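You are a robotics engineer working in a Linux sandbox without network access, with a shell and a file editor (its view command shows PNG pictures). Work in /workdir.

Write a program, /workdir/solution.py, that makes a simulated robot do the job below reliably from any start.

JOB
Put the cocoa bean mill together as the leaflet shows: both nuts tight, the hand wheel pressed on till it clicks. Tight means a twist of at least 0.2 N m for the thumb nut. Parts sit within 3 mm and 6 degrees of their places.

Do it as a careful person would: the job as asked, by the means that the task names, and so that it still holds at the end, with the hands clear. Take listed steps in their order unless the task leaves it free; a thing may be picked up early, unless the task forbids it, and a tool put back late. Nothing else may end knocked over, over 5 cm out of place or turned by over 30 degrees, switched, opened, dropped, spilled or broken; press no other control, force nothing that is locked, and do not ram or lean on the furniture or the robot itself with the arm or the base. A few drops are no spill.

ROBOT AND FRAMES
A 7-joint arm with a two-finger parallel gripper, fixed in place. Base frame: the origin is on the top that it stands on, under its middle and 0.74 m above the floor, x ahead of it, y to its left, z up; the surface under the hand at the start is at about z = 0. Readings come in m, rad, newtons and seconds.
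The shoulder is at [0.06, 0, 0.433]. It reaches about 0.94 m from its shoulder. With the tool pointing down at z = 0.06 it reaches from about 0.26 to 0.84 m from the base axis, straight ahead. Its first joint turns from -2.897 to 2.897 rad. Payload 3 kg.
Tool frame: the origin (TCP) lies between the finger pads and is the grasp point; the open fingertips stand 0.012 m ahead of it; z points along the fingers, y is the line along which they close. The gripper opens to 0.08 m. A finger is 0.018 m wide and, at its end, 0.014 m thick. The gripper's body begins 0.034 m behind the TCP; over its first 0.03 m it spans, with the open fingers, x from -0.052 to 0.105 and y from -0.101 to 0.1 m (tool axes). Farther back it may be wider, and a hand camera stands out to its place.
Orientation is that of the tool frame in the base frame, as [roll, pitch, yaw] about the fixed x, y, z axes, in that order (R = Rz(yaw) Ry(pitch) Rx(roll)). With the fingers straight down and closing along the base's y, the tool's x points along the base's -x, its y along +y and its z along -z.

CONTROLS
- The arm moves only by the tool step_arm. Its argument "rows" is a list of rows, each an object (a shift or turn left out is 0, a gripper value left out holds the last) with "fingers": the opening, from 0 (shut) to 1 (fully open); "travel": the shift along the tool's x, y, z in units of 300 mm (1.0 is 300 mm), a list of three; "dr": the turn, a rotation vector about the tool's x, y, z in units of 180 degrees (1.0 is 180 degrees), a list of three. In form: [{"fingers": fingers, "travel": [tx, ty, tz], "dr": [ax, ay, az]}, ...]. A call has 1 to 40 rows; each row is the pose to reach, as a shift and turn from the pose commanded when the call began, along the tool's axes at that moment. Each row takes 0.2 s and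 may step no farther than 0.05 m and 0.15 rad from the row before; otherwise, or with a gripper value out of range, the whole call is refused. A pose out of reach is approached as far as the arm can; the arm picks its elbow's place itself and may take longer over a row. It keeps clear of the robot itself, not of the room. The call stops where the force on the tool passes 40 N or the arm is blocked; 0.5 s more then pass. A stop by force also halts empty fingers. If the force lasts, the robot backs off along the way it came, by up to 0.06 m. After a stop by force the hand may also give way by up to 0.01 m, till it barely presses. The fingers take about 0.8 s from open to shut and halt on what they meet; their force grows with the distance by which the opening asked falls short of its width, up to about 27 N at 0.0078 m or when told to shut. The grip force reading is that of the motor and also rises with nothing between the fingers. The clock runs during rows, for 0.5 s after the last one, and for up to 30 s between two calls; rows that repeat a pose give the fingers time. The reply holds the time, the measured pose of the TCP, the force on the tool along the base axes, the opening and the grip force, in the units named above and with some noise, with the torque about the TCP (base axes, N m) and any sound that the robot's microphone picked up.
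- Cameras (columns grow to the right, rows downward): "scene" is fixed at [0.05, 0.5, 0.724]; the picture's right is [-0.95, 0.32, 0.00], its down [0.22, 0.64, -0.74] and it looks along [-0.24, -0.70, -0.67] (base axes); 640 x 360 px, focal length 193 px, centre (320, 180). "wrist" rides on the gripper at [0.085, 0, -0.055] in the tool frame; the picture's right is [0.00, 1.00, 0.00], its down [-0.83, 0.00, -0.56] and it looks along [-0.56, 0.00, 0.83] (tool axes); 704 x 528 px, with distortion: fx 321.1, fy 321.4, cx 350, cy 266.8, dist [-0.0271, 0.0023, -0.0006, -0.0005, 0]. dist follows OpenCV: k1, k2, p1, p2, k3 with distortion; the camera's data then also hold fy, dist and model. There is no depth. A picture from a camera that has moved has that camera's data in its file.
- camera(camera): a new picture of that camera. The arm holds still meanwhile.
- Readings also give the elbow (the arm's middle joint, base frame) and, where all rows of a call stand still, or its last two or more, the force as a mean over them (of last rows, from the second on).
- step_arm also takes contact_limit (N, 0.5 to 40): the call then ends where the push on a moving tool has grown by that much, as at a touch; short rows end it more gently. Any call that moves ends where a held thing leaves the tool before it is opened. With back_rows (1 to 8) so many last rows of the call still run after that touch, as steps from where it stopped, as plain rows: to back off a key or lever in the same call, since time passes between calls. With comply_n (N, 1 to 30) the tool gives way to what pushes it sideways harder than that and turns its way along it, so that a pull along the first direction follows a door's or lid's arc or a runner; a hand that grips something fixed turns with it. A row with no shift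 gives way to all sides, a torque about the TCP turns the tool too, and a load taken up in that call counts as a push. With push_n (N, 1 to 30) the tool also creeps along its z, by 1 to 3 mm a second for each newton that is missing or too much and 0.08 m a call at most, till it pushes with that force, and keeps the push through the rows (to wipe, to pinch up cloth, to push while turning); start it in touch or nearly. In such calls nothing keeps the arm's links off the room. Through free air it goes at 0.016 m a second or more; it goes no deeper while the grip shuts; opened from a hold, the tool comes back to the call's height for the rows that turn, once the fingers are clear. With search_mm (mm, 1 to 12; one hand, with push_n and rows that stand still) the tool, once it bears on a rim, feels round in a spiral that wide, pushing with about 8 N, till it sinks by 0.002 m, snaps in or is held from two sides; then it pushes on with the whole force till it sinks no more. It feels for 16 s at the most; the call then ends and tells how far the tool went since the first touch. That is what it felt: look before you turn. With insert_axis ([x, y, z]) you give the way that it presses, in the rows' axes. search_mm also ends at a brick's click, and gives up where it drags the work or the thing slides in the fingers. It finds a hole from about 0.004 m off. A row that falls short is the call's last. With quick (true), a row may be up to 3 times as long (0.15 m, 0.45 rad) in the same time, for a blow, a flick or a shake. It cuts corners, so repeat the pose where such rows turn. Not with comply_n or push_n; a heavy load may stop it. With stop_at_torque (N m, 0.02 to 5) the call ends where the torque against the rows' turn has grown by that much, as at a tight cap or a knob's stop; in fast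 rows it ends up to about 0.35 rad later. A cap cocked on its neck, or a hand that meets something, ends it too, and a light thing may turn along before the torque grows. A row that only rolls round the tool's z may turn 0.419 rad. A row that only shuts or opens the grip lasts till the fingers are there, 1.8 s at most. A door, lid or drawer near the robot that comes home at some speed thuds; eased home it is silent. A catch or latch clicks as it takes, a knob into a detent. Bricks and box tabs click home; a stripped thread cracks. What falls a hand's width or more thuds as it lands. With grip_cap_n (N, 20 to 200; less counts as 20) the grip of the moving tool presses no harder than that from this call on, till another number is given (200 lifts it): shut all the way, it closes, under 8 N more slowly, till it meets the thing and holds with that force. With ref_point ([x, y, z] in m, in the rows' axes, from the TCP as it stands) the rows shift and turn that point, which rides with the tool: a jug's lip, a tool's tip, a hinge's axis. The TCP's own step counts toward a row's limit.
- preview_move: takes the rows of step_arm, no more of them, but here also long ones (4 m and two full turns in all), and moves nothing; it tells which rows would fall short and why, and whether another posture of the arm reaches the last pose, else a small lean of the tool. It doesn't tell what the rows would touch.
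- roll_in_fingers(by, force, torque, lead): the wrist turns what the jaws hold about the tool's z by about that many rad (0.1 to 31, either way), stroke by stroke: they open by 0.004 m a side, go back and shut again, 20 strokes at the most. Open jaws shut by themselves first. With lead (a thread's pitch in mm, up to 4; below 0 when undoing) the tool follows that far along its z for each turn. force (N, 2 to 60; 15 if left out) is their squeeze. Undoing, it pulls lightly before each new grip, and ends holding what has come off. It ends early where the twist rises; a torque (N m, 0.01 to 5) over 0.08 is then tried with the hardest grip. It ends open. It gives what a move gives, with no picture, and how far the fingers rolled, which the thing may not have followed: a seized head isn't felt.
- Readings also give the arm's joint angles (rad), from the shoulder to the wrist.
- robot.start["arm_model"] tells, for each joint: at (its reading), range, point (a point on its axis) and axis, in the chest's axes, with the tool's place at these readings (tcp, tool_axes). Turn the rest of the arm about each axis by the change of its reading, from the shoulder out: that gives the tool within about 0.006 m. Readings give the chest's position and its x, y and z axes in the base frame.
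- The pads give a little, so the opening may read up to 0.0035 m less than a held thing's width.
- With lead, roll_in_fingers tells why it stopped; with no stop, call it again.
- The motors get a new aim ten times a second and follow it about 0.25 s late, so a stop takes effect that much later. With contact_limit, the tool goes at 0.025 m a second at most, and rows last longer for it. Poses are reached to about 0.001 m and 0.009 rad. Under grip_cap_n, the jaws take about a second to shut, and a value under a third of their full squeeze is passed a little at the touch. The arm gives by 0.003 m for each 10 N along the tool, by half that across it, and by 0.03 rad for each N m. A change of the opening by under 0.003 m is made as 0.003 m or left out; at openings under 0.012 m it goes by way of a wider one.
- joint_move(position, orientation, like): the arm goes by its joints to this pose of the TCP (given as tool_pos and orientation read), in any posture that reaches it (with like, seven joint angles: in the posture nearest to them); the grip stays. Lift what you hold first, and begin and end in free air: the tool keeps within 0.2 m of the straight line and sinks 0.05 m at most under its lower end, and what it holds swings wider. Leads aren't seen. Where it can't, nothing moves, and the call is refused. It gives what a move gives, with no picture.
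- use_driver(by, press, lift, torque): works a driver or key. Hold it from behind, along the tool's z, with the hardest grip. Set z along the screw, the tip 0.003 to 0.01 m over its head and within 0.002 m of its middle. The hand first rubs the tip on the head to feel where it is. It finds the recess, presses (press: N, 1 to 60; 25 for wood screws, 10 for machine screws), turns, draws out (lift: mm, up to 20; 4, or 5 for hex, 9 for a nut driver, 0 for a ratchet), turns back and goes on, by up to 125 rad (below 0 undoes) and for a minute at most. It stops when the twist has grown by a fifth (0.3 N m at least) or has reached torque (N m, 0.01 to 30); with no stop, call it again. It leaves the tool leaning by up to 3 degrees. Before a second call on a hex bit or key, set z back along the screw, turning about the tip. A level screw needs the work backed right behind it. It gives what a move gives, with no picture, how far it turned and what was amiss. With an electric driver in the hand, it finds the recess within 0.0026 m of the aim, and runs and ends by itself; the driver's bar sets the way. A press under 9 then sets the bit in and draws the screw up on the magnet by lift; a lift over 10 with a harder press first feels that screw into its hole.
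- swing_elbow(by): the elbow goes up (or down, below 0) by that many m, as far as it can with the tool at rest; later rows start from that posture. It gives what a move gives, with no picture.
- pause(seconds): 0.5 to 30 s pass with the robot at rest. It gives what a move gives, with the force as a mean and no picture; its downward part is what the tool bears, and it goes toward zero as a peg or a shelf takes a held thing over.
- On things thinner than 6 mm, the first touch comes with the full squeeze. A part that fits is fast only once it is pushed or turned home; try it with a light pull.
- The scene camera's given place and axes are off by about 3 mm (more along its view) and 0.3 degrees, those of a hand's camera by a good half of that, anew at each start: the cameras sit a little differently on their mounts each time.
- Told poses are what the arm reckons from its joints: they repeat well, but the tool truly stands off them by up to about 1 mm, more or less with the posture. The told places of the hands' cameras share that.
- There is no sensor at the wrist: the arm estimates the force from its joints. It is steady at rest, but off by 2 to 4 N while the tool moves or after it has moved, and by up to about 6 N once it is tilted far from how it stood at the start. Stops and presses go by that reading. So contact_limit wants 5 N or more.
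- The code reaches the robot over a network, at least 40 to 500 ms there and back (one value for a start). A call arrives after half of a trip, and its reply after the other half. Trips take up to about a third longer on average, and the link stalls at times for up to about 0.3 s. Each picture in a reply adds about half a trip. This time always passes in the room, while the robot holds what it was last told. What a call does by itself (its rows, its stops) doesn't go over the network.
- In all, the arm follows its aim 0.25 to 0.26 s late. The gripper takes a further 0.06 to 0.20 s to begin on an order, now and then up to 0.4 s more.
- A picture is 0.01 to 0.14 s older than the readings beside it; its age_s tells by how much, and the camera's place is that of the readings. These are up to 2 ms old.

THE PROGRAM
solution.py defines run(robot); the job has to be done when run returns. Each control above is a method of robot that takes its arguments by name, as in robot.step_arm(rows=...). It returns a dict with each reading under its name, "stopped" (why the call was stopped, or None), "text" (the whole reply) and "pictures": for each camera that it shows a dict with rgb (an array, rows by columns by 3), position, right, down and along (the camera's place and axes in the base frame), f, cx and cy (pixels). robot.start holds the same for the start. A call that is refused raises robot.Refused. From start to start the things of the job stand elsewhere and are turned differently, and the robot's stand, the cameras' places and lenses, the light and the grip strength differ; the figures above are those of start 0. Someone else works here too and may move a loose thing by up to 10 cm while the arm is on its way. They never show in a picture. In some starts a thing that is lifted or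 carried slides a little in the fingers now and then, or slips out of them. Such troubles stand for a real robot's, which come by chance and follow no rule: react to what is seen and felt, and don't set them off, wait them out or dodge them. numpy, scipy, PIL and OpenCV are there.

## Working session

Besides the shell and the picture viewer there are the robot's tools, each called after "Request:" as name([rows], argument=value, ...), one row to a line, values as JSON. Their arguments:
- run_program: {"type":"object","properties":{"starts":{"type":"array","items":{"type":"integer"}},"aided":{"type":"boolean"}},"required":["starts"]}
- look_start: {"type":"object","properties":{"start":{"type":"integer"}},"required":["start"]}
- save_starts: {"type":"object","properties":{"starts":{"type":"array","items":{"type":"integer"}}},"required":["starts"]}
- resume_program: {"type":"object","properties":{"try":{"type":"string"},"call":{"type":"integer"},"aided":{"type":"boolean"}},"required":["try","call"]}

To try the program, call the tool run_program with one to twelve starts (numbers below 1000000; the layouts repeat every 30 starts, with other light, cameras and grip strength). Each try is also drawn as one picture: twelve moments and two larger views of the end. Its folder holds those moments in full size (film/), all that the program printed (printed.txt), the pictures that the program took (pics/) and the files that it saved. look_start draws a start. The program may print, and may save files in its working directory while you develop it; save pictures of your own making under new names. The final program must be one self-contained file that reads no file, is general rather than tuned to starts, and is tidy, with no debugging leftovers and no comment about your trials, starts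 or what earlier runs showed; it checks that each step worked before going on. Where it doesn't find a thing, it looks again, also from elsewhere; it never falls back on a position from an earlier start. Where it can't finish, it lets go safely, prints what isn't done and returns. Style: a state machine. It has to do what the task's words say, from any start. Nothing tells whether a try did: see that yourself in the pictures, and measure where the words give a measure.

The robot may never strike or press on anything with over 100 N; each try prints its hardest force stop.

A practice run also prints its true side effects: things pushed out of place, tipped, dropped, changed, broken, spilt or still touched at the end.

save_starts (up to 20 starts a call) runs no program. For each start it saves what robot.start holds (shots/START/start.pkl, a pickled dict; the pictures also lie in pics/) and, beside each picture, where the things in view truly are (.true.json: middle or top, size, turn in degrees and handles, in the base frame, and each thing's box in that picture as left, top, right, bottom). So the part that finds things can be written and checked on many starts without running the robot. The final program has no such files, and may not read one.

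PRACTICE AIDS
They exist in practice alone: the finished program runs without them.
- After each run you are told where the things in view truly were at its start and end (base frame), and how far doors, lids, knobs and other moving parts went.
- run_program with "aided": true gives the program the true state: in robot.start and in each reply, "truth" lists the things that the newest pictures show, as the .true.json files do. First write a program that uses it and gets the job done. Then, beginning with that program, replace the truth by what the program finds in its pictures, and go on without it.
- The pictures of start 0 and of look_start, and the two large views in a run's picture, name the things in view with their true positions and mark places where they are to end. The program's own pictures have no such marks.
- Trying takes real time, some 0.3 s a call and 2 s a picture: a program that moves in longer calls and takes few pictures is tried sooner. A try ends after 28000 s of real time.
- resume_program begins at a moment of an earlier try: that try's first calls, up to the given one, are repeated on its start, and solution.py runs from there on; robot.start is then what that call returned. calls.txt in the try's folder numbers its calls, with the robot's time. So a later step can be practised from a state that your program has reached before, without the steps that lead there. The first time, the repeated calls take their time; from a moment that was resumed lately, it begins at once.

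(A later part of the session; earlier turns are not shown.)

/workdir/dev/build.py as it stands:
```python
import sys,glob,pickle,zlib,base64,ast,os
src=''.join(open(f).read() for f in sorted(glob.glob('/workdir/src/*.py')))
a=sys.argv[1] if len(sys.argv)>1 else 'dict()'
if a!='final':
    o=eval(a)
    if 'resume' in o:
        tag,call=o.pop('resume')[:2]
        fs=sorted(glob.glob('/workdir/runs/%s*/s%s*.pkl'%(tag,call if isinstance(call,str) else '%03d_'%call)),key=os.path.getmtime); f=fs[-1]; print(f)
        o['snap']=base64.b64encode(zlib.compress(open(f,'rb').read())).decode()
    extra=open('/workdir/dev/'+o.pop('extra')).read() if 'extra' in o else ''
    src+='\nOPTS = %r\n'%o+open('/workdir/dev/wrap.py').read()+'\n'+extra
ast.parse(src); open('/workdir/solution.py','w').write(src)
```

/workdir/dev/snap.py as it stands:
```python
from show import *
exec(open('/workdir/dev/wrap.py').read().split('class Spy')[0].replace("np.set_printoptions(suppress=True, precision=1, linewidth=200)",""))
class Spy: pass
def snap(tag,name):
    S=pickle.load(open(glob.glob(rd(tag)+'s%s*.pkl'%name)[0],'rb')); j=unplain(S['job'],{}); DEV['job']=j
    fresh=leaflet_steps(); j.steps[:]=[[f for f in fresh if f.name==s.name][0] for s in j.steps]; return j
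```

```bash
cd /workdir && cat src/h_arm.py && cat src/f_kin.py && cat build.sh
```

```text
# --------------------------------------------------------------------------
# Driving the arm
# --------------------------------------------------------------------------

class Slipped(Exception):
    """What the fingers held has left them."""


class Arm:
    """The robot's controls in terms of poses, with its latest readings."""

    ROW_TIME, MOST_ROWS = 0.2, 40
    GENTLE = 0.012

    def __init__(self, robot):
        self.robot = robot
        self.kinematics = Kinematics(robot.start)
        self.mount = np.zeros(6)
        self.held_width, self.heard = None, ''
        self.note(robot.start)
        self.camera = inverse(self.pose) @ View(robot.start['pictures']['wrist']).told

    def note(self, reply):
        """Takes in a reply; tells whether the call ran to its end."""
        self.pose = transform(reply['tool_pos'], Rotation.from_euler('xyz', reply['orientation']).as_matrix())
        self.q, self.width = np.array(reply['joint angles']), reply['grip_width']
        text = reply.get('text', '')
        self.heard += ''.join(line for line in text.splitlines() if line.startswith('heard'))
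        if self.held_width is not None and ('left the tool' in text or self.width < 0.7 * self.held_width - MM):
            self.held_width = None
            raise Slipped
        return reply.get('stopped') is None

    def send(self, steps, opening=None, **options):
        """Runs steps, given as transforms from the pose at the call's start."""
        rows = [{'travel': (step[:3, 3] / 0.3).tolist(), 'dr': (rotvec_of(step) / np.pi).tolist()} for step in steps]
        if opening is not None:
            for row in rows:
                row['fingers'] = float(np.clip(opening / WIDEST, 0, 1))
        return self.note(self.robot.step_arm(rows=rows, **options))

    def glide(self, *goals, speed=0.15, **options):
        """Moves the tool along straight lines through the goals; tells whether nothing stopped it."""
        path = [self.pose]
        for goal in goals:
            distance, angle = gap(path[-1], goal)
            count = int(max(distance / (speed * self.ROW_TIME), angle / 0.14)) + 1
            path += [blend(path[-1], goal, (i + 1) / count) for i in range(count)]
        for first in range(0, len(path) - 1, self.MOST_ROWS):
            steps = inverse(path[first]) @ np.array(path[first + 1:first + 1 + self.MOST_ROWS])
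            if not self.send(steps, **options):
                return False
        return True

    def creep(self, *goals, speed=0.025, limit=10):
        """Like glide, but slowly, and it ends at a touch. It makes up for an aim that a push has left astray."""
        slowly = functools.partial(self.glide, speed=speed, contact_limit=limit)
        unhindered = slowly(*goals) and (gap(self.pose, goals[-1])[0] < 0.003 or slowly(goals[-1]))
        return unhindered and self.is_at(goals[-1])

    def press(self, direction, force, search):
        """Pushes along a direction, feeling round for a hole that many mm wide, till the tool sinks no more."""
        self.send([np.eye(4)] * 3, push_n=force, search_mm=search, insert_axis=(direction @ self.pose[:3, :3]).tolist())

    def screw(self, angle, pitch, torque):
        """Rolls what is between the fingers along its thread; tells whether that ended at the torque."""
        self.held_width = None
        reply = self.robot.roll_in_fingers(by=angle, force=15, torque=torque, lead=np.sign(angle) * pitch / MM)
        return not self.note(reply) and 'torque asked' in reply['stopped']

    def swing(self, q):
        """Goes to a posture by the joints; tells whether it got there."""
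        goal = self.kinematics.forward(q)[0]
        angles = Rotation.from_matrix(goal[:3, :3]).as_euler('xyz')
        reply = self.robot.joint_move(position=goal[:3, 3].tolist(), orientation=angles.tolist(), like=q.tolist())
        return self.note(reply) and self.is_at(goal)

    def bear(self, a, b):
        """Takes the tool the way that the joints would from posture a to b, at the even pace that suits a load."""
        poses = self.kinematics.forward(np.linspace(a, b, 200))
        rows = np.cumsum([0] + [max(d / 0.029, a / 0.135) for d, a in map(gap, poses, poses[1:])])
        stops = np.searchsorted(rows, np.linspace(0, rows[-1], int(rows[-1] * 1.1) + 2)[1:] - 1e-9)
        return self.glide(*poses[stops], speed=0.17) and self.is_at(poses[-1])

    def is_at(self, goal):
        distance, angle = gap(self.pose, goal)
        return distance < 0.01 and angle < 0.1

    def grip(self, opening):
        self.held_width = None
        self.send([np.eye(4)] * 2, opening)

    def take_hold(self, width):
        """Shuts the fingers; tells whether they have met a thing of that width."""
        self.grip(0.0)
        if -0.003 < self.width - width < 0.0017:
            self.held_width = self.width
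        return self.held_width is not None

    def view_of(self, reply):
        """The reply's picture from the hand, with the fingers masked out."""
        view = View(reply['pictures']['wrist'], self.mount)
        self.pose = view.told @ inverse(self.camera)
        view.hide([apply(self.pose, piece) for piece in finger_outlines(self.width)])
        return view

    def look(self):
        return self.view_of(self.robot.camera(camera='wrist'))

    def steady_look(self):
        self.note(self.robot.pause(seconds=0.5))
        return self.look()


# --------------------------------------------------------------------------
# Planning postures and ways that keep clear of things
# --------------------------------------------------------------------------

# Nothing that stands on the table, the leaflet aside, is as high as this.
SAFE_LEVEL = 0.125


class Reach:
    """The tool's way to a working pose: straight from `above` to `ready`, and straight on to `work`."""

    def __init__(self, index, poses, postures, cost):
        self.index, self.cost = index, cost
        self.work, self.ready, self.above = poses
        self.ready_posture, self.above_posture = postures

    def move(self, change):
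        self.work, self.ready, self.above = change @ self.work, change @ self.ready, change @ self.above


class Load:
    """A part's boxes, its pose for each working pose, what it has to keep clear of, and by how much.

    The open hand, as it comes or goes without the part, has to keep clear of the part's `walls` at its `lies`.
    """

    def __init__(self, boxes, poses, obstacles, least, walls=None, lies=None):
        self.boxes, self.poses, self.obstacles, self.least = boxes, poses, obstacles, least
        self.walls, self.lies = walls, poses if lies is None else lies


def tightness(room):
    return 200 * np.maximum(0, 0.008 - room)


class Planner:
    """Plans for the arm with a given gripper body among given obstacles."""

    def __init__(self, arm, body, obstacles):
        self.arm, self.kinematics, self.body, self.obstacles = arm, arm.kinematics, body, obstacles

    def hand_clearance(self, poses):
        return self.obstacles.clearance(self.body, poses)

    def arm_clearance(self, q):
        links = self.kinematics.links(q)[:, ARM_BALLS[:, 0].astype(int)]
        balls = np.einsum('nkab,kb->nka', links[..., :3, :3], ARM_BALLS[:, 1:4] * MM) + links[..., :3, 3]
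        gaps = self.obstacles.distances(balls.reshape(-1, 3)).min(1).reshape(len(links), -1) - ARM_BALLS[:, 4] * MM
        return np.minimum(gaps.min(1), Boxes.FAR)

    def clearance(self, q):
        return np.minimum(self.arm_clearance(q), self.hand_clearance(self.kinematics.forward(q)))

    def postures(self, goals):
        """The best posture for each goal, and its cost: infinite where no posture keeps the links clear."""
        q, reached = self.kinematics.postures(goals)
        room = np.full(reached.shape, -1.0)
        if reached.any():
            room[reached] = self.arm_clearance(q[reached])
        cost = self.kinematics.awkwardness(q) + 0.03 * np.sum((q - self.arm.q) ** 2, 2)
        cost = np.where(room > 0, cost + 40 * np.maximum(0, 0.02 - room), np.inf)
        best = np.arange(len(q)), cost.argmin(1)
        return q[best], cost[best]

    def follow(self, q, goals):
        """Carries postures on to nearby goals; tells which get there with the links clear."""
        moved, reached = self.kinematics.solve(np.asarray(goals), q, rounds=14, relax=False)
        return moved, reached & (np.abs(moved - q).max(1) < 1.0) & (self.arm_clearance(moved) > 0)

    def is_open(self, a, b, spare=0.02):
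        """Whether the joints can go straight from a to b, with room to spare except near the ends."""
        q = np.linspace(a, b, int(np.abs(b - a).max() / 0.02) + 5)
        places = self.kinematics.forward(q)[:, :3, 3]
        room = self.clearance(q)
        start, end = (room[i] - MM + 0.15 * np.linalg.norm(places - places[i], axis=1) for i in (0, -1))
        return bool(np.all(room >= np.minimum(spare, np.minimum(start, end))))

    def raised(self, q, height):
        """A posture like q with the tool higher; where it has to, it also goes in or out, or tilts."""
        pose = self.kinematics.forward(q)[0]
        inward = unit((self.kinematics.shoulder - pose[:3, 3]) * (1, 1, 0))
        attitudes = [rotation(tilt * np.cross(inward, Z_AXIS)) @ pose[:3, :3] for tilt in (0, 0.25, -0.25)]
        goals = [transform(pose[:3, 3] + height * (Z_AXIS + share * inward), attitude)
                 for attitude in attitudes for share in (0, 0.5, -0.5, 1, -1)]
        moved, good = self.follow(np.tile(q, (len(goals), 1)), goals)
        good &= self.clearance(moved) > min(0.012, self.clearance(q)[0] - MM)
        return moved[good.argmax()] if good.any() and height > 0 else q

    def ways(self, goal, detours=60):
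        """Open ways to a posture as lists of postures: the lowest first, and then detours by some other posture."""
        start = self.arm.q
        heights = (0, 0.04, 0.09, 0.16, 0.26)
        ups = [q for q in (self.raised(start, h) for h in heights) if self.is_open(start, q, 0.008)]
        downs = [q for q in (self.raised(goal, h) for h in heights) if self.is_open(q, goal, 0.008)]
        pairs = sorted(itertools.product(range(len(ups)), range(len(downs))), key=lambda p: (max(p), sum(p)))
        for i, j in pairs:
            if self.is_open(ups[i], downs[j]):
                yield [ups[i], downs[j], goal]
        middle, chance = (start + goal) / 2, np.random.default_rng(0)
        high = np.r_[middle[0], -0.1, 0, 2.1, 0, 1.0, middle[6]]
        for share in np.linspace(0.05, 1, detours):
            via = middle + min(1, 2 * share) * (high - middle) + 0.6 * share * chance.normal(size=7)
            via = np.clip(via, self.kinematics.low, self.kinematics.high)
            if self.clearance(via)[0] > 0.02:
                up = next((q for q in ups if self.is_open(q, via)), None)
                down = None if up is None else next((q for q in downs if self.is_open(via, q)), None)
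                if down is not None:
                    yield [up, via, down, goal]

    def legs(self, a, b):
        """Cuts a move into legs over which the tool goes nearly straight, and a laden arm rolls its links little."""
        places = self.kinematics.forward(np.linspace(a, b, 9))[:, :3, 3]
        stray = np.linalg.norm(places - np.linspace(places[0], places[-1], 9), axis=1).max()
        roll = 0 if self.arm.held_width is None else np.abs(b - a)[[2, 4]].max()
        if stray < 0.14 and roll < 0.7 and places[:, 2].min() > min(places[0, 2], places[-1, 2]) - 0.03:
            return [(a, b)] if np.abs(b - a).max() > 0.003 else []
        return self.legs(a, (a + b) / 2) + self.legs((a + b) / 2, b)

    def go(self, a, b):
        """Goes over one leg: by the joints if the hand is empty, else by rows, in which the elbow may stray."""
        arm = self.arm
        with contextlib.suppress(arm.robot.Refused):
            if arm.held_width is None and np.abs(a - arm.q).max() < 0.2:
                return arm.swing(b)
        arrived = arm.bear(a, b)
        with contextlib.suppress(arm.robot.Refused):
            if arrived and np.abs(b - arm.q).max() > 0.2 and self.is_open(arm.q, b):
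                return arm.swing(b)
        return arrived

    def travel(self, goal):
        """Takes the arm to a posture; tells whether it got there."""
        for attempt in range(3):
            way = next(itertools.islice(self.ways(goal), attempt, None), None)
            if way is None:
                return False
            if all(self.go(*leg) for a, b in zip([self.arm.q] + way, way) for leg in self.legs(a, b)):
                return True
        return False

    def ranked(self, goals, costs, least):
        """The indices of the goals that the hand has room at, the best first and in batches, with their costs."""
        order = np.flatnonzero(np.isfinite(costs) & self.kinematics.may_reach(goals))
        order = order[np.argsort(costs[order])]
        for first in range(0, len(order), 600):
            some = order[first:first + 600]
            room = self.hand_clearance(goals[some])
            some, room = some[room > least], room[room > least]
            some = some[np.argsort(costs[some] + tightness(room))]
            yield from (some[i:i + 60] for i in range(0, len(some), 60))

    def visit(self, goals, costs):
        """Goes to the best of several poses; tells whether it got to one."""
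        goals = np.asarray(goals)
        for batch in self.ranked(goals, costs, 0.008):
            q, cost = self.postures(goals[batch])
            if any(np.isfinite(cost[i]) and self.travel(q[i]) for i in np.argsort(cost + costs[batch])[:3]):
                return True
        return False

    def reach(self, works, costs, leads, load, least):
        """The best Reach to any of the working poses, with `ready` at the shifts `leads` from them, or None."""
        leads = np.broadcast_to(leads, (len(works), 3))
        for batch in self.ranked(works, costs, least):
            q, cost = self.postures(works[batch])
            q, good = self.follow(q, displaced(works[batch], leads[batch]))
            good &= np.isfinite(cost)
            for slant in (0, 0.8, -0.6) if good.any() else ():
                chosen = batch[good]
                moves = self.ways_out(works[chosen], leads[chosen], slant, load.boxes.lowest(load.poses[chosen]))
                reach = self.best_way_out(chosen, works, moves, q[good], cost[good] + costs[chosen], load, least)
                if reach is not None:
                    return reach
        return None

    def ways_out(self, works, leads, slant, load_levels):
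        """Ten shifts from each working pose: three to `ready`, and six up from there at a slant from the shoulder."""
        height = np.maximum(0, SAFE_LEVEL - leads[:, 2] - np.minimum(self.body.lowest(works), load_levels))
        outward = unit((works[:, :3, 3] - self.kinematics.shoulder) * (1, 1, 0))
        rises = height[:, None] * (Z_AXIS + slant * outward)
        shares = np.arange(10)[:, None]
        return np.minimum(shares / 3, 1) * leads[:, None] + np.maximum((shares - 3) / 6, 0) * rises[:, None]

    def best_way_out(self, chosen, works, moves, q, costs, load, least):
        """The best Reach along the moves from the chosen working poses, or None."""
        path = displaced(works[chosen, None], moves)
        room = self.hand_clearance(path.reshape(-1, 4, 4)).reshape(-1, 10).min(1)
        load_room = load.obstacles.clearance(load.boxes, displaced(load.poses[chosen, None], moves).reshape(-1, 4, 4))
        high, good = self.follow(q, path[:, -1])
        good &= (room > least) & (load_room.reshape(-1, 10).min(1) > load.least)
        if load.walls is not None:
            passing = np.linalg.inv(load.lies[chosen, None]) @ path
            good &= load.walls.clearance(self.body, passing.reshape(-1, 4, 4)).reshape(-1, 10).min(1) > 0.5 * MM
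        whirl = 3 * np.maximum(0, np.abs(high - q).max(1) - 0.45)
        costs = np.where(good, costs + 0.3 * self.kinematics.awkwardness(high) + whirl + tightness(room), np.inf)
        i = costs.argmin()
        return Reach(chosen[i], path[i, [0, 3, -1]], (q[i], high[i]), costs[i]) if good[i] else None


# --------------------------------------------------------------------------
# The arm's kinematics (all functions take many postures at once)
# --------------------------------------------------------------------------

class Kinematics:
    """The arm's chain, worked back to the posture in which all joints read zero."""

    JOINT_MARGIN = 0.05
    LEAST_ELBOW = 0.53
    MOST_ELBOW = 2.98
    HAND_LENGTH, WRIST_REACH = 0.207, 0.807

    def __init__(self, start):
        model = start['arm_model']
        points = np.array(model['point']) + start['chest position']
        axes = unit(model['axis'])
        tool = transform(np.add(model['tcp'], start['chest position']), np.array(model['tool_axes']).T)
        for i in reversed(range(7)):
            undo = shift(*points[i]) @ turn(axes[i], -model['at'][i]) @ shift(*-points[i])
            tool = undo @ tool
            points[i + 1:], axes[i + 1:] = apply(undo, points[i + 1:]), axes[i + 1:] @ undo[:3, :3].T
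        u, _, vt = np.linalg.svd(tool[:3, :3])
        self.tool = transform(tool[:3, 3], u @ vt)
        self.points, self.axes, self.shoulder = points, axes, points[0]
        self.skew = np.array([np.cross(np.eye(3), a) for a in axes])
        self.low, self.high = np.array(model['range']).T + np.array([[1], [-1]]) * self.JOINT_MARGIN
        self.low[3], self.high[3] = self.LEAST_ELBOW, self.MOST_ELBOW

    def links(self, q):
        """How each of the seven links has moved from the zero posture: (n, 7, 4, 4)."""
        q = np.atleast_2d(q)[:, :, None, None]
        rot = np.eye(3) + np.sin(q) * self.skew + (1 - np.cos(q)) * (self.skew @ self.skew)
        moves = np.zeros(rot.shape[:2] + (4, 4))
        moves[..., :3, :3], moves[..., 3, 3] = rot, 1
        moves[..., :3, 3] = self.points - np.einsum('njab,jb->nja', rot, self.points)
        for i in range(1, 7):
            moves[:, i] = moves[:, i - 1] @ moves[:, i]
        return moves

    def forward(self, q):
        return self.links(q)[:, 6] @ self.tool

    def awkwardness(self, q):
        """Least with the elbow up, the forearm unrolled and all joints far from their ends."""
        room = np.minimum(q - self.low, self.high - q)
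        return 0.6 * q[..., 2] ** 2 + 0.08 * q[..., 4] ** 2 + np.sum(np.maximum(0, 1 - room / 0.35) ** 2, -1)

    def solve(self, goals, seeds, rounds=40, relax=True):
        """Damped least squares from the seeds; gives the postures and which of them reach their goals."""
        q = np.array(seeds, float)
        for n in range(rounds + 1):
            links = self.links(q)
            tool = links[:, 6] @ self.tool
            off = Rotation.from_matrix(goals[:, :3, :3] @ tool[:, :3, :3].transpose(0, 2, 1)).as_rotvec()
            error = np.c_[goals[:, :3, 3] - tool[:, :3, 3], 0.25 * off]
            if n == rounds:
                return q, np.linalg.norm(error, axis=1) < 0.3 * MM
            axes = np.einsum('njab,jb->nja', links[..., :3, :3], self.axes)
            points = np.einsum('njab,jb->nja', links[..., :3, :3], self.points) + links[..., :3, 3]
            jac = np.concatenate([np.cross(axes, tool[:, None, :3, 3] - points), 0.25 * axes], 2)
            wish = np.zeros_like(q)
            if relax and n < rounds - 8:
                wish = np.maximum(0, 1 - (q - self.low) / 0.35) - np.maximum(0, 1 - (self.high - q) / 0.35)
                wish = 0.15 * wish - q * (0, 0, 0.15, 0, 0.02, 0, 0)
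            for _ in range(2):
                rest = error - np.einsum('njk,nj->nk', jac, wish)
                gram = jac.transpose(0, 2, 1) @ jac + np.eye(6) * (1e-5 + 0.02 * np.sum(error ** 2, 1))[:, None, None]
                step = wish + (jac @ np.linalg.solve(gram, rest[..., None]))[..., 0]
                pinned = ((q <= self.low) & (step < 0)) | ((q >= self.high) & (step > 0))
                if not pinned.any():
                    break
                jac, wish = jac * ~pinned[..., None], wish * ~pinned
            step /= np.maximum(1, np.abs(step).max(1, keepdims=True) / 0.4)
            q = np.clip(q + step, self.low, self.high)

    def wrists(self, goals):
        """From the shoulder to the wrist, for poses of the tool."""
        return goals[:, :3, 3] - self.HAND_LENGTH * goals[:, :3, 2] - self.shoulder

    def may_reach(self, goals):
        return np.linalg.norm(self.wrists(goals), axis=1) < self.WRIST_REACH

    def postures(self, goals):
        """Several postures for each goal: (n, k, 7), and which of them reach it."""
        goals = np.asarray(goals)
        wrist = self.wrists(goals)
        seeds = np.tile([0, 0.3, 0, 2.0, 0, 0.8, 0], (len(goals), 6, 1))
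        seeds[..., 0] = np.arctan2(wrist[:, 1], wrist[:, 0])[:, None]
        far = np.clip((np.linalg.norm(wrist, axis=1) - 0.55) / 0.2, 0, 1)[:, None]
        seeds[..., 1], seeds[..., 3] = 0.3 + 1.1 * far, 2.0 - 1.1 * far
        seeds[..., 4] = 0, 0, 1.3, 1.3, -1.3, -1.3
        seeds[..., 6] = -2.4, 0.8, -2.9, 0.0, -1.6, 1.3
        q, reached = self.solve(np.repeat(goals, 6, 0), seeds.reshape(-1, 7))
        reached &= np.abs(q[:, 2]) < 1.3
        return q.reshape(-1, 6, 7), reached.reshape(-1, 6)


#!/bin/bash
cd /workdir && python3 dev/build.py "$@"
```

```bash
cd /workdir && cat src/k_plan.py && cat src/i_kinds.py
```

```text
# --------------------------------------------------------------------------
# Choosing how to take a part and where to bring it
# --------------------------------------------------------------------------

PARKING_SLACK = 0.004
LEANING_TOOLS = np.array([pointing_down(lean) for lean in LEANS])


def releases(kind, helds, width):
    """For each way of holding a part and each of LEANS: the tool's height for setting it down, and the cost.

    A part that does not end upright costs most; it also costs to let it topple or fall the last bit.
    """
    parts = LEANING_TOOLS @ helds[:, None]
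    ups = parts[..., 2, :3]
    part_depth = -np.min(ups @ kind.tips.T, -1) - parts[..., 2, 3]
    hand_depth = TABLE_GAP - gripper(width + 2 * PARKING_SLACK).lowest(LEANING_TOOLS)
    drop, ends = np.maximum(0, hand_depth - part_depth), kind.settled(ups)
    tilt, fall = kind.tilt(ends), np.arccos(np.clip(np.sum(ends * ups, -1), -1, 1))
    lie = maximum_filter1d(np.where(tilt < 0.1, 0, 4 + 2 * tilt), 5, mode='nearest')
    return part_depth + drop, np.where(drop < 0.015, lie + 150 * drop + fall + 0.6 * np.abs(LEANS), np.inf)


class Plan:
    """A thing to move: the Reach for taking it, how the fingers then hold it, and the Reach for putting it down."""

    def __init__(self, thing, grasps, take):
        self.thing, self.take, self.put, self.to_mill, self.setbacks = thing, take, None, False, 0
        self.held, self.width, self.opening = grasps.helds[take.index], grasps.width, grasps.opening


class Chooser:
    """Weighs the grasps of a part by how well the arm gets to them, on the table and at the mill."""

    HOVER = 0.03
    NO_TABLE = -1.0
    ASIDES = (0.0, 0.011, 0.022)

    def __init__(self, arm, room):
        self.arm, self.room = arm, room
        self.spoilt = []

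    def misgivings(self, works):
        """What it costs to try working poses that are like ones that have failed; after two failures, too much."""
        failures = sum(np.linalg.norm((works - pose)[:, :3] * (0.02, 0.02, 0.02, 1), axis=(1, 2)) < 0.008
                       for pose in self.spoilt)
        return np.where(failures < 2, 3.0 * failures, np.inf)

    def taking(self, thing, groups, without=()):
        """The best Plan for taking a thing by any of the groups of grasps, from above or along the fingers; or None."""
        without, boxes, best = [thing, *without], thing.kind.shape.boxes, None
        obstacles, around = self.room.obstacles(without), self.room.obstacles(without, self.NO_TABLE)
        least = min(around.clearance(boxes, thing.pose[None])[0] - MM, 2 * MM)
        for grasps in groups:
            planner = Planner(self.arm, gripper(grasps.opening), obstacles)
            poses = np.broadcast_to(thing.pose, grasps.works.shape)
            load = Load(boxes, poses, around, least, thing.kind.walls, grasps.lies)
            for leads, extra in ((Z_AXIS, 0.0), (-grasps.works[:, :3, 2], 1.0)):
                costs = grasps.costs + extra + self.misgivings(grasps.works)
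                costs[costs > (np.inf if best is None else best.take.cost - 0.5)] = np.inf
                take = planner.reach(grasps.works, costs, self.HOVER * leads, load, 1.5 * MM)
                if take is not None and (best is None or take.cost < best.take.cost):
                    best = Plan(thing, grasps, take)
        return best

    def fitting(self, step, thing, hold, without=()):
        """The best Reach for fitting a part in a hold, or None."""
        room, without = self.room, [thing, *without]
        way = room.mill[:3, :3] @ step.way
        parts = shift(*(step.short * way)) @ room.mill @ step.aim @ step.kind.twins
        works = parts @ hold.tool
        costs = np.where(leaning(works) < 1.65, 0.6 * leaning(works), np.inf) + self.misgivings(works)
        load = Load(step.kind.shape.boxes, parts, room.obstacles(without, self.NO_TABLE, False), MM, step.kind.walls)
        planner = Planner(self.arm, gripper(hold.width + 2 * RELEASE_SLACK), room.obstacles(without))
        return planner.reach(works, costs, (step.entry - step.short + 0.012) * way, load, 0.3 * MM)

    def pushing(self, step, thing):
        """The best Reach for pushing a part home by its near end with an edge of the shut fingers, or None."""
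        end = self.room.mill @ step.seat @ shift(0, step.kind.shape.low[1], 0.013)
        works, costs = [], []
        for tilt, quarter in itertools.product(np.radians(np.arange(15, 76, 1.5)), range(4)):
            tool = turn(X_AXIS, tilt) @ turn(Z_AXIS, quarter * np.pi / 2) @ pointing_down(0)
            tips = apply(tool, oblong(9, 13, 12) * MM)
            works.append(end @ shift(*-tips[np.argsort(tips[:, 1])[2:]].mean(0)) @ tool)
            costs.append(abs(tilt - 0.4) + (quarter % 2 == 0))
        works, obstacles = np.array(works), self.room.obstacles([thing])
        lead = (step.short + step.slack + 0.003) * self.room.mill[:3, :3] @ step.way
        load = Load(Boxes.around(fingers(0)), works, obstacles, MM)
        return Planner(self.arm, gripper(0), obstacles).reach(works, np.array(costs), lead, load, 0.3 * MM)

    def free_spots(self, thing, count=5):
        """Places on bare table, at an easy reach and well away from all else, each with its cost."""
        spots, around = self.room.bare, self.room.obstacles([thing], self.NO_TABLE)
        room = Boxes.joined([around, LANES.moved(self.room.mill)]).distances(spots + 0.06 * Z_AXIS).min(1)
        cost = (25 * np.maximum(0, 0.14 - room) + 30 * (np.linalg.norm(spots, axis=1) - 0.52) ** 2
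                + 2 * np.linalg.norm(spots - thing.middle, axis=1))
        cost[around.distances(spots).min(1) < thing.kind.shape.radius + 0.015] = np.inf
        for _ in range(count):
            if np.isfinite(cost).any():
                spot = spots[cost.argmin()]
                yield spot, cost.min()
                cost[np.linalg.norm(spots - spot, axis=1) < 0.07] = np.inf

    def parking(self, thing, held, width, holds=()):
        """The best Reach for setting a held part down, or None. If it ends upright, one of the holds gets at it."""
        kind, works, costs = thing.kind, [], []
        (heights,), (prices,) = releases(kind, held[None], width)
        for (spot, cost), yaw, i in itertools.product(self.free_spots(thing), np.arange(16) * np.pi / 8,
                                                      np.flatnonzero(prices < prices.min() + 2)):
            tool = flat_pose(0, 0, yaw, heights[i]) @ LEANING_TOOLS[i]
            works.append(shift(*(spot - apply(tool @ held, kind.shape.centre))[:2]) @ tool)
            costs.append(cost + 2 * prices[i])
        works, costs = np.reshape(works, (-1, 4, 4)), np.array(costs)
        planner = Planner(self.arm, gripper(min(WIDEST, width + 2 * PARKING_SLACK)), self.room.obstacles([thing]))
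        load = Load(kind.shape.boxes, works @ held, self.room.obstacles([thing], self.NO_TABLE), 0.005, kind.walls)
        for _ in range(10):
            put = planner.reach(works, costs, self.HOVER * Z_AXIS, load, MM)
            if put is None:
                return None
            after = Thing(kind, kind.at_rest(put.work @ held))
            if (not holds or kind.tilt(after.pose[2, :3]) > 0.1
                    or any(self.taking(after, hold.grasps(kind, after.pose), [thing]) for hold in holds[:2])):
                return put
            costs[np.abs(works[:, :3, 1] - put.work[:3, 1]).max(1) < 0.01] = np.inf
        return None

    @staticmethod
    def pinches(thing, aside):
        """The groups of grasps for moving a thing, with the cost of setting it down again added."""
        for pinch, offset in itertools.product(thing.kind.pinches, {aside, -aside}):
            for grasps in pinch.grasps(thing.kind, thing.pose, offset):
                helds, index = np.unique(np.round(grasps.helds, 4) + 0.0, axis=0, return_inverse=True)
                grasps.costs = grasps.costs + 2 * releases(thing.kind, helds, grasps.width)[1].min(1)[index.ravel()]
                yield grasps

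    def moving(self, thing, holds=()):
        """The best Plan for bringing a thing to a better place on the table or nearer to upright, or None."""
        for aside in self.ASIDES:
            plan = self.taking(thing, self.pinches(thing, aside))
            if plan is not None:
                plan.put = self.parking(thing, plan.held, plan.width, holds)
                if plan.put is not None:
                    return plan
        return None

    def usable_holds(self, step, thing, without=()):
        """The holds in which a part can be brought to its seat."""
        return (hold for hold in step.kind.holds if self.fitting(step, thing, hold, without) is not None)

    def direct(self, step):
        """The best Plan for taking a step's part straight to its seat, or None."""
        best, best_cost = None, np.inf
        for hold, thing in itertools.product(step.kind.holds, self.room.of_kind(step.kind)):
            plan = self.taking(thing, hold.grasps(thing.kind, thing.pose)) if hold.cost + 0.5 < best_cost else None
            if plan is not None and plan.take.cost < best_cost:
                plan.put, plan.to_mill = self.fitting(step, thing, hold), True
                if plan.put is not None and plan.take.cost + plan.put.cost < best_cost:
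                    best, best_cost = plan, plan.take.cost + plan.put.cost
        return best

    def detour(self, step):
        """The best Plan for taking a step's part to a better place, or None."""
        holds = {thing: list(self.usable_holds(step, thing)) for thing in self.room.of_kind(step.kind)}
        plans = [self.moving(thing, holds[thing]) for thing in holds if holds[thing]]
        return min(filter(None, plans), key=lambda plan: plan.take.cost, default=None)

    def clearing(self, step):
        """A Plan for taking away a part that keeps the hand from a step's part or from its seat, or None."""
        for thing in self.room.of_kind(step.kind):
            groups = [grasps for aside in self.ASIDES for grasps in self.pinches(thing, aside)]

            def is_free(without):
                return (any(self.usable_holds(step, thing, without))
                        and any(self.taking(thing, [grasps], without) for grasps in groups))

            blocking = [t for t in self.room.loose if t is not thing and t.kind not in (RESTS, DRIVE, IDLE)]
            blocking.sort(key=lambda t: -t.kind.shape.radius)
            if is_free(blocking):
                for other in list(blocking):
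                    if is_free([t for t in blocking if t is not other]):
                        blocking.remove(other)
                plan = next(filter(None, map(self.moving, blocking)), None)
                if plan is not None:
                    return plan
        return None
# --------------------------------------------------------------------------
# The kinds of parts, how each is held, and the leaflet's steps
# --------------------------------------------------------------------------

TABLE_GAP = 0.002
LEANS = np.radians(np.arange(-75, 76, 5))

# The room left beside each open finger, and what it costs to make do with that.
SLACKS = ((0.006, 0.0), (0.003, 0.6))


def pointing_down(lean):
    """The tool's attitude as it shuts along y and leans about that line. A lean above 0 raises the camera."""
    return turn(X_AXIS, np.pi) @ turn(Y_AXIS, lean)


def leaning(poses):
    """How far tools lean from pointing straight down, in rad."""
    return np.arccos(np.clip(-poses[..., 2, 2], -1, 1))


class Grasps:
    """Grasps of a part where it lies, all at one opening.

    `works` are the tool's poses and `lies` the part's, as the twin that each grasp is told for. `helds` are the part's
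    poses in the tool's axes once the fingers have shut.
    """

    def __init__(self, works, lies, helds, costs, width, opening):
        self.works, self.lies, self.helds, self.costs = works, lies, helds, costs
        self.width, self.opening = width, opening


class Hold:
    """A way to hold a part for fitting it, told for the part upright: point, width and `back` in mm, angles in degrees.

    The fingers shut either side of the point along a level line; `back` draws the tool back along its own axis.
    """

    def __init__(self, point, closing, width, lean=0, cost=0.0, back=0.0):
        self.tool = (shift(*np.multiply(point, MM)) @ turn(Z_AXIS, np.radians(closing + 90))
                     @ pointing_down(np.radians(lean)) @ shift(z=-back * MM))
        self.held, self.width, self.cost = inverse(self.tool), width * MM, cost

    def grasps(self, kind, pose):
        works = pose @ kind.twins @ self.tool
        works = works[(leaning(works) < 1.35) & (np.abs(works[:, 2, 1]) < 0.3)]
        helds, costs = np.tile(self.held, (len(works), 1, 1)), self.cost + 1.2 * leaning(works)
        return [Grasps(works, works @ self.held, helds, costs + extra, self.width, self.width + 2 * slack)
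                for slack, extra in SLACKS if len(works)]


class Pinch:
    """Two opposite faces that serve for moving a part on the table however it lies, as the box between them (mm)."""

    TOOLS = np.array([pointing_down(lean) @ shift(x, 0, z)
                      for lean, x, z in itertools.product(LEANS, (0, -0.005, 0.005), (0, -0.005, -0.009))])

    def __init__(self, solid, across, cost=0.0):
        low, high = solid.min(0) * MM, solid.max(0) * MM
        self.axis, self.width, self.middle, self.cost = np.eye(3)[across], (high - low)[across], (low + high) / 2, cost
        patch = np.array(list(itertools.product(*np.linspace(low, high, 7).T)))
        self.patch = patch[patch[:, across] == low[across]]

    def frames(self, kind, pose):
        """Axes between the faces with y across them and z upward, each with the part's pose as that twin."""
        twins = pose @ kind.twins
        slopes = np.abs(twins[:, 2, :3] @ self.axis)
        frames = {}
        for twin, sign in itertools.product(twins[slopes < min(0.35, slopes.min() + 0.05)], (1, -1)):
            y = sign * twin[:3, :3] @ self.axis
            x = unit(np.cross(y, Z_AXIS))
            frame = transform(apply(twin, self.middle), np.c_[x, y, np.cross(x, y)])
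            frames[tuple(np.round(frame.ravel(), 4) + 0.0)] = frame, twin
        return np.reshape(list(frames.values()), (-1, 2, 1, 4, 4)).transpose(1, 0, 2, 3, 4)

    def grasps(self, kind, pose, aside):
        """Fingers that shut at a skew to the faces, or `aside` of their middle, draw the part into line."""
        frames, twins = self.frames(kind, pose)
        square = (frames @ self.TOOLS).reshape(-1, 4, 4)
        lies = np.repeat(twins, len(self.TOOLS), 1).reshape(-1, 4, 4)
        back = np.linalg.inv(lies)
        skews = np.radians((0, -15, 15, -30, 30) if kind.axis is None else (0,))
        for skew, (slack, extra) in itertools.product(skews if len(frames) else (), SLACKS):
            opening = self.width / np.cos(skew) + 0.018 * np.tan(abs(skew)) + 2 * (slack + abs(aside))
            if opening > WIDEST:
                continue
            body = gripper(opening)
            works = (frames @ turn(Z_AXIS, skew) @ shift(y=aside) @ self.TOOLS).reshape(-1, 4, 4)
            lifts = np.maximum(0, TABLE_GAP - body.lowest(works))[:, None] * Z_AXIS
            works, helds = displaced(works, lifts), np.linalg.inv(back @ displaced(square, lifts))
            x, _, z = (helds[:, :3, :3] @ self.patch.T + helds[:, :3, 3:]).transpose(1, 0, 2)
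            cover = np.mean((np.abs(x) < 0.0078) & (z > -0.007) & (z < 0.0108), 1)
            good = cover > 0.25
            if good.any():
                good[good] = kind.walls.clearance(body, back[good] @ works[good]) > MM
            if good.any():
                costs = (self.cost + extra + 1.7 * abs(skew) + 2 * (1 - cover) + 2 * leaning(works)
                         + 20 * np.linalg.norm(helds[:, :3, :3] @ self.middle + helds[:, :3, 3], axis=1))
                yield Grasps(works[good], lies[good], helds[good], costs[good], self.width, opening)


def about(axis, count):
    return [turn(axis, 2 * np.pi * i / count) for i in range(count)]


class Kind:
    """`twins` are the turns that leave a part as it looks, and `axis` is the one about which it is round."""

    def __init__(self, name, shape, twins, holds=(), pinches=(), axis=None, walls=None):
        self.name, self.shape, self.twins, self.axis = name, shape, np.array(twins), axis
        self.holds, self.pinches = sorted(holds, key=lambda hold: hold.cost), pinches
        self.walls = shape.boxes if walls is None else walls
        hull = ConvexHull(shape.corners - shape.centre)
        planes = np.unique(np.round(hull.equations, 6), axis=0)
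        self.tips, self.faces = shape.corners[hull.vertices], planes[:, :3] / -planes[:, 3:]

    def settled(self, ups):
        """What points up once the part has toppled from attitudes in which the given directions of it point up.

        It falls on to the face that the plumb line from its centre passes through, again and again.
        """
        following = np.argmax(self.faces @ self.faces.T, 1)
        for _ in range(3):
            following = following[following]
        return -unit(self.faces)[following[np.argmin(ups @ self.faces.T, -1)]]

    def tilt(self, ups):
        """How far the part is from upright when the given directions of it point up."""
        return np.arccos(np.clip(np.max(ups @ self.twins[:, 2, :3].T, -1), -1, 1))

    def at_rest(self, pose):
        """The pose in which the part ends on the table when it is let go at a pose."""
        rot = pose[:3, :3]
        lie = righting(rot @ self.settled(rot[2])) @ transform(rot=rot) @ shift(*-self.shape.centre)
        return shift(*apply(pose, self.shape.centre)[:2], -apply(lie, self.tips)[:, 2].min()) @ lie

    def stencil_for(self, up):
        lie = righting(up) @ shift(*-self.shape.centre)
        alike = np.sum(self.twins[:, :3, :3] @ up @ up > 0.999) if self.axis is None else 1
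        turns = 0.0 if self.axis is not None and abs(self.axis @ up) > 0.99 else 2 * np.pi / alike
        return Stencil(self.shape, shift(z=-apply(lie, self.tips)[:, 2].min()) @ lie, turns)

    def stencils(self):
        """One for each way in which the part is likely to come to rest, upright first."""
        ends = self.settled(unit(np.random.default_rng(0).normal(size=(2000, 3))))
        if self.axis is Z_AXIS:
            ends = np.c_[np.zeros(len(ends)), np.hypot(ends[:, 0], ends[:, 1]), ends[:, 2]]
        ups, up = [], Z_AXIS
        while len(ends):
            alike = np.max(ends @ (self.twins[:, :3, :3] @ up).T, 1) > 0.997
            if not ups or alike.sum() > 25:
                ups.append(up)
            ends = ends[~alike]
            up = ends[0] if len(ends) else None
        return [self.stencil_for(up) for up in ups]

    def nearest_twin(self, goal, pose):
        """The pose nearest to `pose` in which the part looks as it does at `goal`."""
        twins = goal @ self.twins
        best = twins[np.argmax(np.einsum('nab,ab->n', twins[:, :3, :3], pose[:3, :3]))]
        if self.axis is not None:
            best = best @ turn(self.axis, rotvec_of(inverse(best) @ pose) @ self.axis)
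        return best


def oblong_pinches(height):
    """For a bearing block or a clamp bar."""
    return ([Pinch(box(-8, 8, -8, 8, 0, height), across) for across in (0, 2)]
            + [Pinch(box(-7, 7, -33, 33, 0, min(height, 15)), 1), Pinch(box(-8, 8, 20, 33, 0, height), 0, 0.8),
               Pinch(box(-8, 8, 26, 33, 0, height), 2, 0.8)])


def leaning_holds(point, closing, width, leans=(-10, 10, -20, 20, 30), cost=0.0):
    return [Hold(point, closing, width, lean, cost + 0.02 * abs(lean)) for lean in leans]


HALF_TURN = about(Z_AXIS, 2)
ROLLS = about(X_AXIS, 72)
BAR_FLIPS = [shift(z=0.006) @ flip @ shift(z=-0.006) for flip in about(X_AXIS, 2)]
ROLLER_PINCHES = [Pinch(box(-8, 8, -17.8, 17.8, -2, 2), 1)]

BLOCKS = Kind('bearing block', BLOCK, HALF_TURN, leaning_holds((0, 0, 18), 0, 16, (0, -10, 10, -20, 20, 30)),
              oblong_pinches(18))
BARS = Kind('clamp bar', BAR, [a @ b for a in BAR_FLIPS for b in HALF_TURN],
            [Hold((0, 0, 15.5), 0, 16)] + leaning_holds((0, 0, 17.3), 0, 16, cost=0.3), oblong_pinches(12))
NUTS = Kind('thumb nut', NUT, about(Z_AXIS, 36), [Hold((0, 0, 16.5), 0, 26.6)],
            [Pinch(box(-13.3, 13.3, 0, 0, 4, 15), 0)], Z_AXIS)
DRIVE = Kind('drive roller', DRIVE_ROLLER, ROLLS, [Hold((0, 0, 0), closing, 49.6, back=21.5) for closing in (0, 180)],
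             ROLLER_PINCHES, X_AXIS)
IDLE = Kind('idle roller', IDLE_ROLLER, [a @ b for a in ROLLS for b in HALF_TURN],
            [Hold((0, 0, 0), 0, 49.6, back=21.5)], ROLLER_PINCHES, X_AXIS)
WHEELS = Kind('hand wheel', WHEEL, about(Z_AXIS, 24),
              [Hold((0, 0, 22), 0, 57.5, lean, cost)
               for lean, cost in ((30, 0), (45, 0), (15, 0.4), (0, 1.5), (-20, 2.5))]
              + [Hold((0, 0, 25), 0, 57.5, 53, 0.3, back=3), Hold((0, 0, 28.7), 0, 57.5, 60, 0.6, back=5.5)],
              [Pinch(box(-28.75, 28.75, 0, 0, 16, 27), 0), Pinch(box(-12, 12, 0, 0, 0, 12), 0, 0.3),
               Pinch(box(-6, 6, 17, 27, 15.8, 29), 2, 0.8)], Z_AXIS)
HOPPERS = Kind('bean hopper', HOPPER, HALF_TURN,
               leaning_holds((0, 0, 105), 90, 11.6, (0, -10, 10, -20, 20, -30, 30, -45, 45)),
               [Pinch(box(x - 7, x + 7, -5.8, 5.8, 99, 107.2), 1, abs(x) / 25) for x in (0, 20)]
               + [Pinch(box(-33.5, 33.5, y - 7, y + 7, 94, 100.5), 0, 1.5) for y in (0, 38)]
               + [Pinch(box(x - 7, x + 7, 42.3, 45, z, z + 14), 1, 1.0)
                  for x, z in ((0, 0), (-34, 0), (34, 0), (-34, 25), (34, 25))], walls=HOPPER_WALLS)
PANS = Kind('nib pan', PAN, [np.eye(4)], [Hold((0, -62.5, 19.5), 180, 17.2, lean) for lean in (-10, 0, -20)],
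            [Pinch(box(-8.6, 8.6, -69.5, -55, 8, 26.3), across) for across in (0, 2)]
            + [Pinch(box(x - 1.2, x + 1.2, y - 7, y + 7, 17, 29.8), 0, 1.0) for x in (-40, 40) for y in (-25, 0, 25)]
            + [Pinch(box(x - 7, x + 7, y - 1.2, y + 1.2, 17, 29.8), 1, 1.0) for x in (-25, 25) for y in (-46.6, 46.6)],
            walls=PAN_WALLS)
RESTS = Kind('roller rest', REST, HALF_TURN)
MILLS = Kind('frame', FRAME, HALF_TURN)


class Step:
    """A part and its seat in the mill's axes (mm).

    The part goes in against `way`, carried `raised` over its seat. It first meets the mill `entry` out from the
    seat. The fingers bring it up to `short` from there, or `slack` more. `aiming` and `securing` name the states
    that come before and after that.
    """

    def __init__(self, name, kind, seat, way, entry, short=0, slack=3, raised=0, rot=None,
                 aiming='line_up', securing='release'):
        self.name, self.kind, self.way, self.aiming, self.securing = name, kind, way, aiming, securing
        self.entry, self.short, self.slack = entry * MM, short * MM, slack * MM
        self.seat = transform(np.multiply(seat, MM), rot)
        self.aim = shift(z=raised * MM) @ self.seat
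        self.tries = self.faint_looks = 0


def leaflet_steps():
    def on_studs(name, kind, level, **options):
        return [Step('%s %s' % (side, name), kind, (x, 0, level), Z_AXIS, STUD_TOP - level, **options)
                for side, x in (('left', -STUD_X), ('right', STUD_X))]

    return (on_studs('bearing block', BLOCKS, WALL_TOP, slack=20)
            + [Step('drive roller', DRIVE, (0, -ROLLER_Y, ROLLER_Z), Z_AXIS, 12),
               Step('idle roller', IDLE, (0, ROLLER_Y, ROLLER_Z), Z_AXIS, 12)]
            + on_studs('clamp bar', BARS, WALL_TOP + 18, slack=14)
            + on_studs('thumb nut', NUTS, WALL_TOP + 30, short=8, securing='tighten')
            + [Step('hand wheel', WHEELS, (64, -ROLLER_Y, ROLLER_Z), X_AXIS, 17, slack=20, securing='press_on',
                    rot=rotation(Y_AXIS * np.pi / 2)),
               Step('bean hopper', HOPPERS, (0, 0, 44), Z_AXIS, 43),
               Step('nib pan', PANS, (0, 1, 5.6), -Y_AXIS, 106, short=58, slack=6, raised=2.5,
                    aiming='level', securing='leave_halfway')])
```

```bash
cd /workdir && cat dev/build.py; cat dev/qs.py dev/qs3.py; ls runs/030_start143 | head -30; sed -n 245,275p runs/030_start143/calls.txt
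```

```text
import sys,glob,pickle,zlib,base64,ast,os
src=''.join(open(f).read() for f in sorted(glob.glob('/workdir/src/*.py')))
a=sys.argv[1] if len(sys.argv)>1 else 'dict()'
if a!='final':
    o=eval(a)
    if 'resume' in o:
        tag,call=o.pop('resume')[:2]
        fs=sorted(glob.glob('/workdir/runs/%s*/s%s*.pkl'%(tag,call if isinstance(call,str) else '%03d_'%call)),key=os.path.getmtime); f=fs[-1]; print(f)
        o['snap']=base64.b64encode(zlib.compress(open(f,'rb').read())).decode()
    extra=open('/workdir/dev/'+o.pop('extra')).read() if 'extra' in o else ''
    src+='\nOPTS = %r\n'%o+open('/workdir/dev/wrap.py').read()+'\n'+extra
ast.parse(src); open('/workdir/solution.py','w').write(src)
from snap import *
tag,a,b=sys.argv[1],int(sys.argv[2]),int(sys.argv[3])
np.set_printoptions(precision=2)
for f in sorted(glob.glob(rd(tag)+'s*.pkl')):
    n=f.split('/')[-1][1:-4]
    if a<=int(n[:3])<=b:
        j=snap(tag,n); print(n,j.arm.q,np.round(j.arm.pose[:3,3],3).tolist(), '' if j.plan is None else ('take',j.plan.take.ready_posture,j.plan.take.above_posture,'put',j.plan.put.ready_posture,j.plan.put.above_posture) if 'carry' in n else '')
from snap import *
import re
np.set_printoptions(precision=2)
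first=True
for d in sorted(glob.glob('/workdir/runs/0[23][05790]_*/')):
    if not os.path.exists(d+'log.txt'): continue
    a,b=d.split('/')[-2].split('_start'); tag=a+'_'+b
    log=open(d+'log.txt').read()
    for m in re.finditer(r'\[tighten\][^\n]*#(\d+) real[^\n]*\n((?:   [^\n]*\n)*)\[(\w+)\][^\n]*#(\d+)',log):
        try: j0=snap(tag,'%03d_tighten'%int(m.group(1))); q0=j0.arm.q; j1=snap(tag,'%03d_%s'%(int(m.group(4)),m.group(3)))
        except Exception as e: continue
        if first: print(j0.arm.kinematics.low,j0.arm.kinematics.high); first=False
        print(tag,' '.join('%5.2f'%x for x in q0),'|',' '.join('%5.2f'%x for x in j1.arm.q),' '.join('%.0f/%s'%(float(a),b) for a,b in re.findall(r'rolled: ([-\d.]+) \| strokes: (\d+)',m.group(2))))
calls.txt
film
film.png
fits.pkl
log.txt
p001.pkl
p002.pkl
p003.pkl
p004.pkl
p005.pkl
p006.pkl
p007.pkl
p008.pkl
p009.pkl
p010.pkl
p011.pkl
p012.pkl
p013.pkl
p014.pkl
p015.pkl
p016.pkl
p017.pkl
p018.pkl
p019.pkl
p020.pkl
p021.pkl
p022.pkl
p023.pkl
p024.pkl
p025.pkl
245 391.2 s step_arm
246 392.3 s pause
247 392.4 s camera
248 394.1 s step_arm
249 407.4 s step_arm
250 408.6 s step_arm
251 409.4 s step_arm
252 410.8 s step_arm
253 473.4 s roll_in_fingers
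254 534.6 s roll_in_fingers
255 535.5 s step_arm
256 597.9 s roll_in_fingers
257 625.8 s roll_in_fingers
258 654.5 s roll_in_fingers
259 682.2 s roll_in_fingers
260 683.2 s step_arm
261 714.0 s roll_in_fingers
262 715.1 s step_arm
263 741.8 s roll_in_fingers
264 742.9 s step_arm
265 770.2 s roll_in_fingers
266 771.1 s step_arm
267 772.4 s step_arm
268 773.2 s step_arm
269 774.0 s step_arm
270 774.9 s step_arm
271 775.7 s step_arm
```

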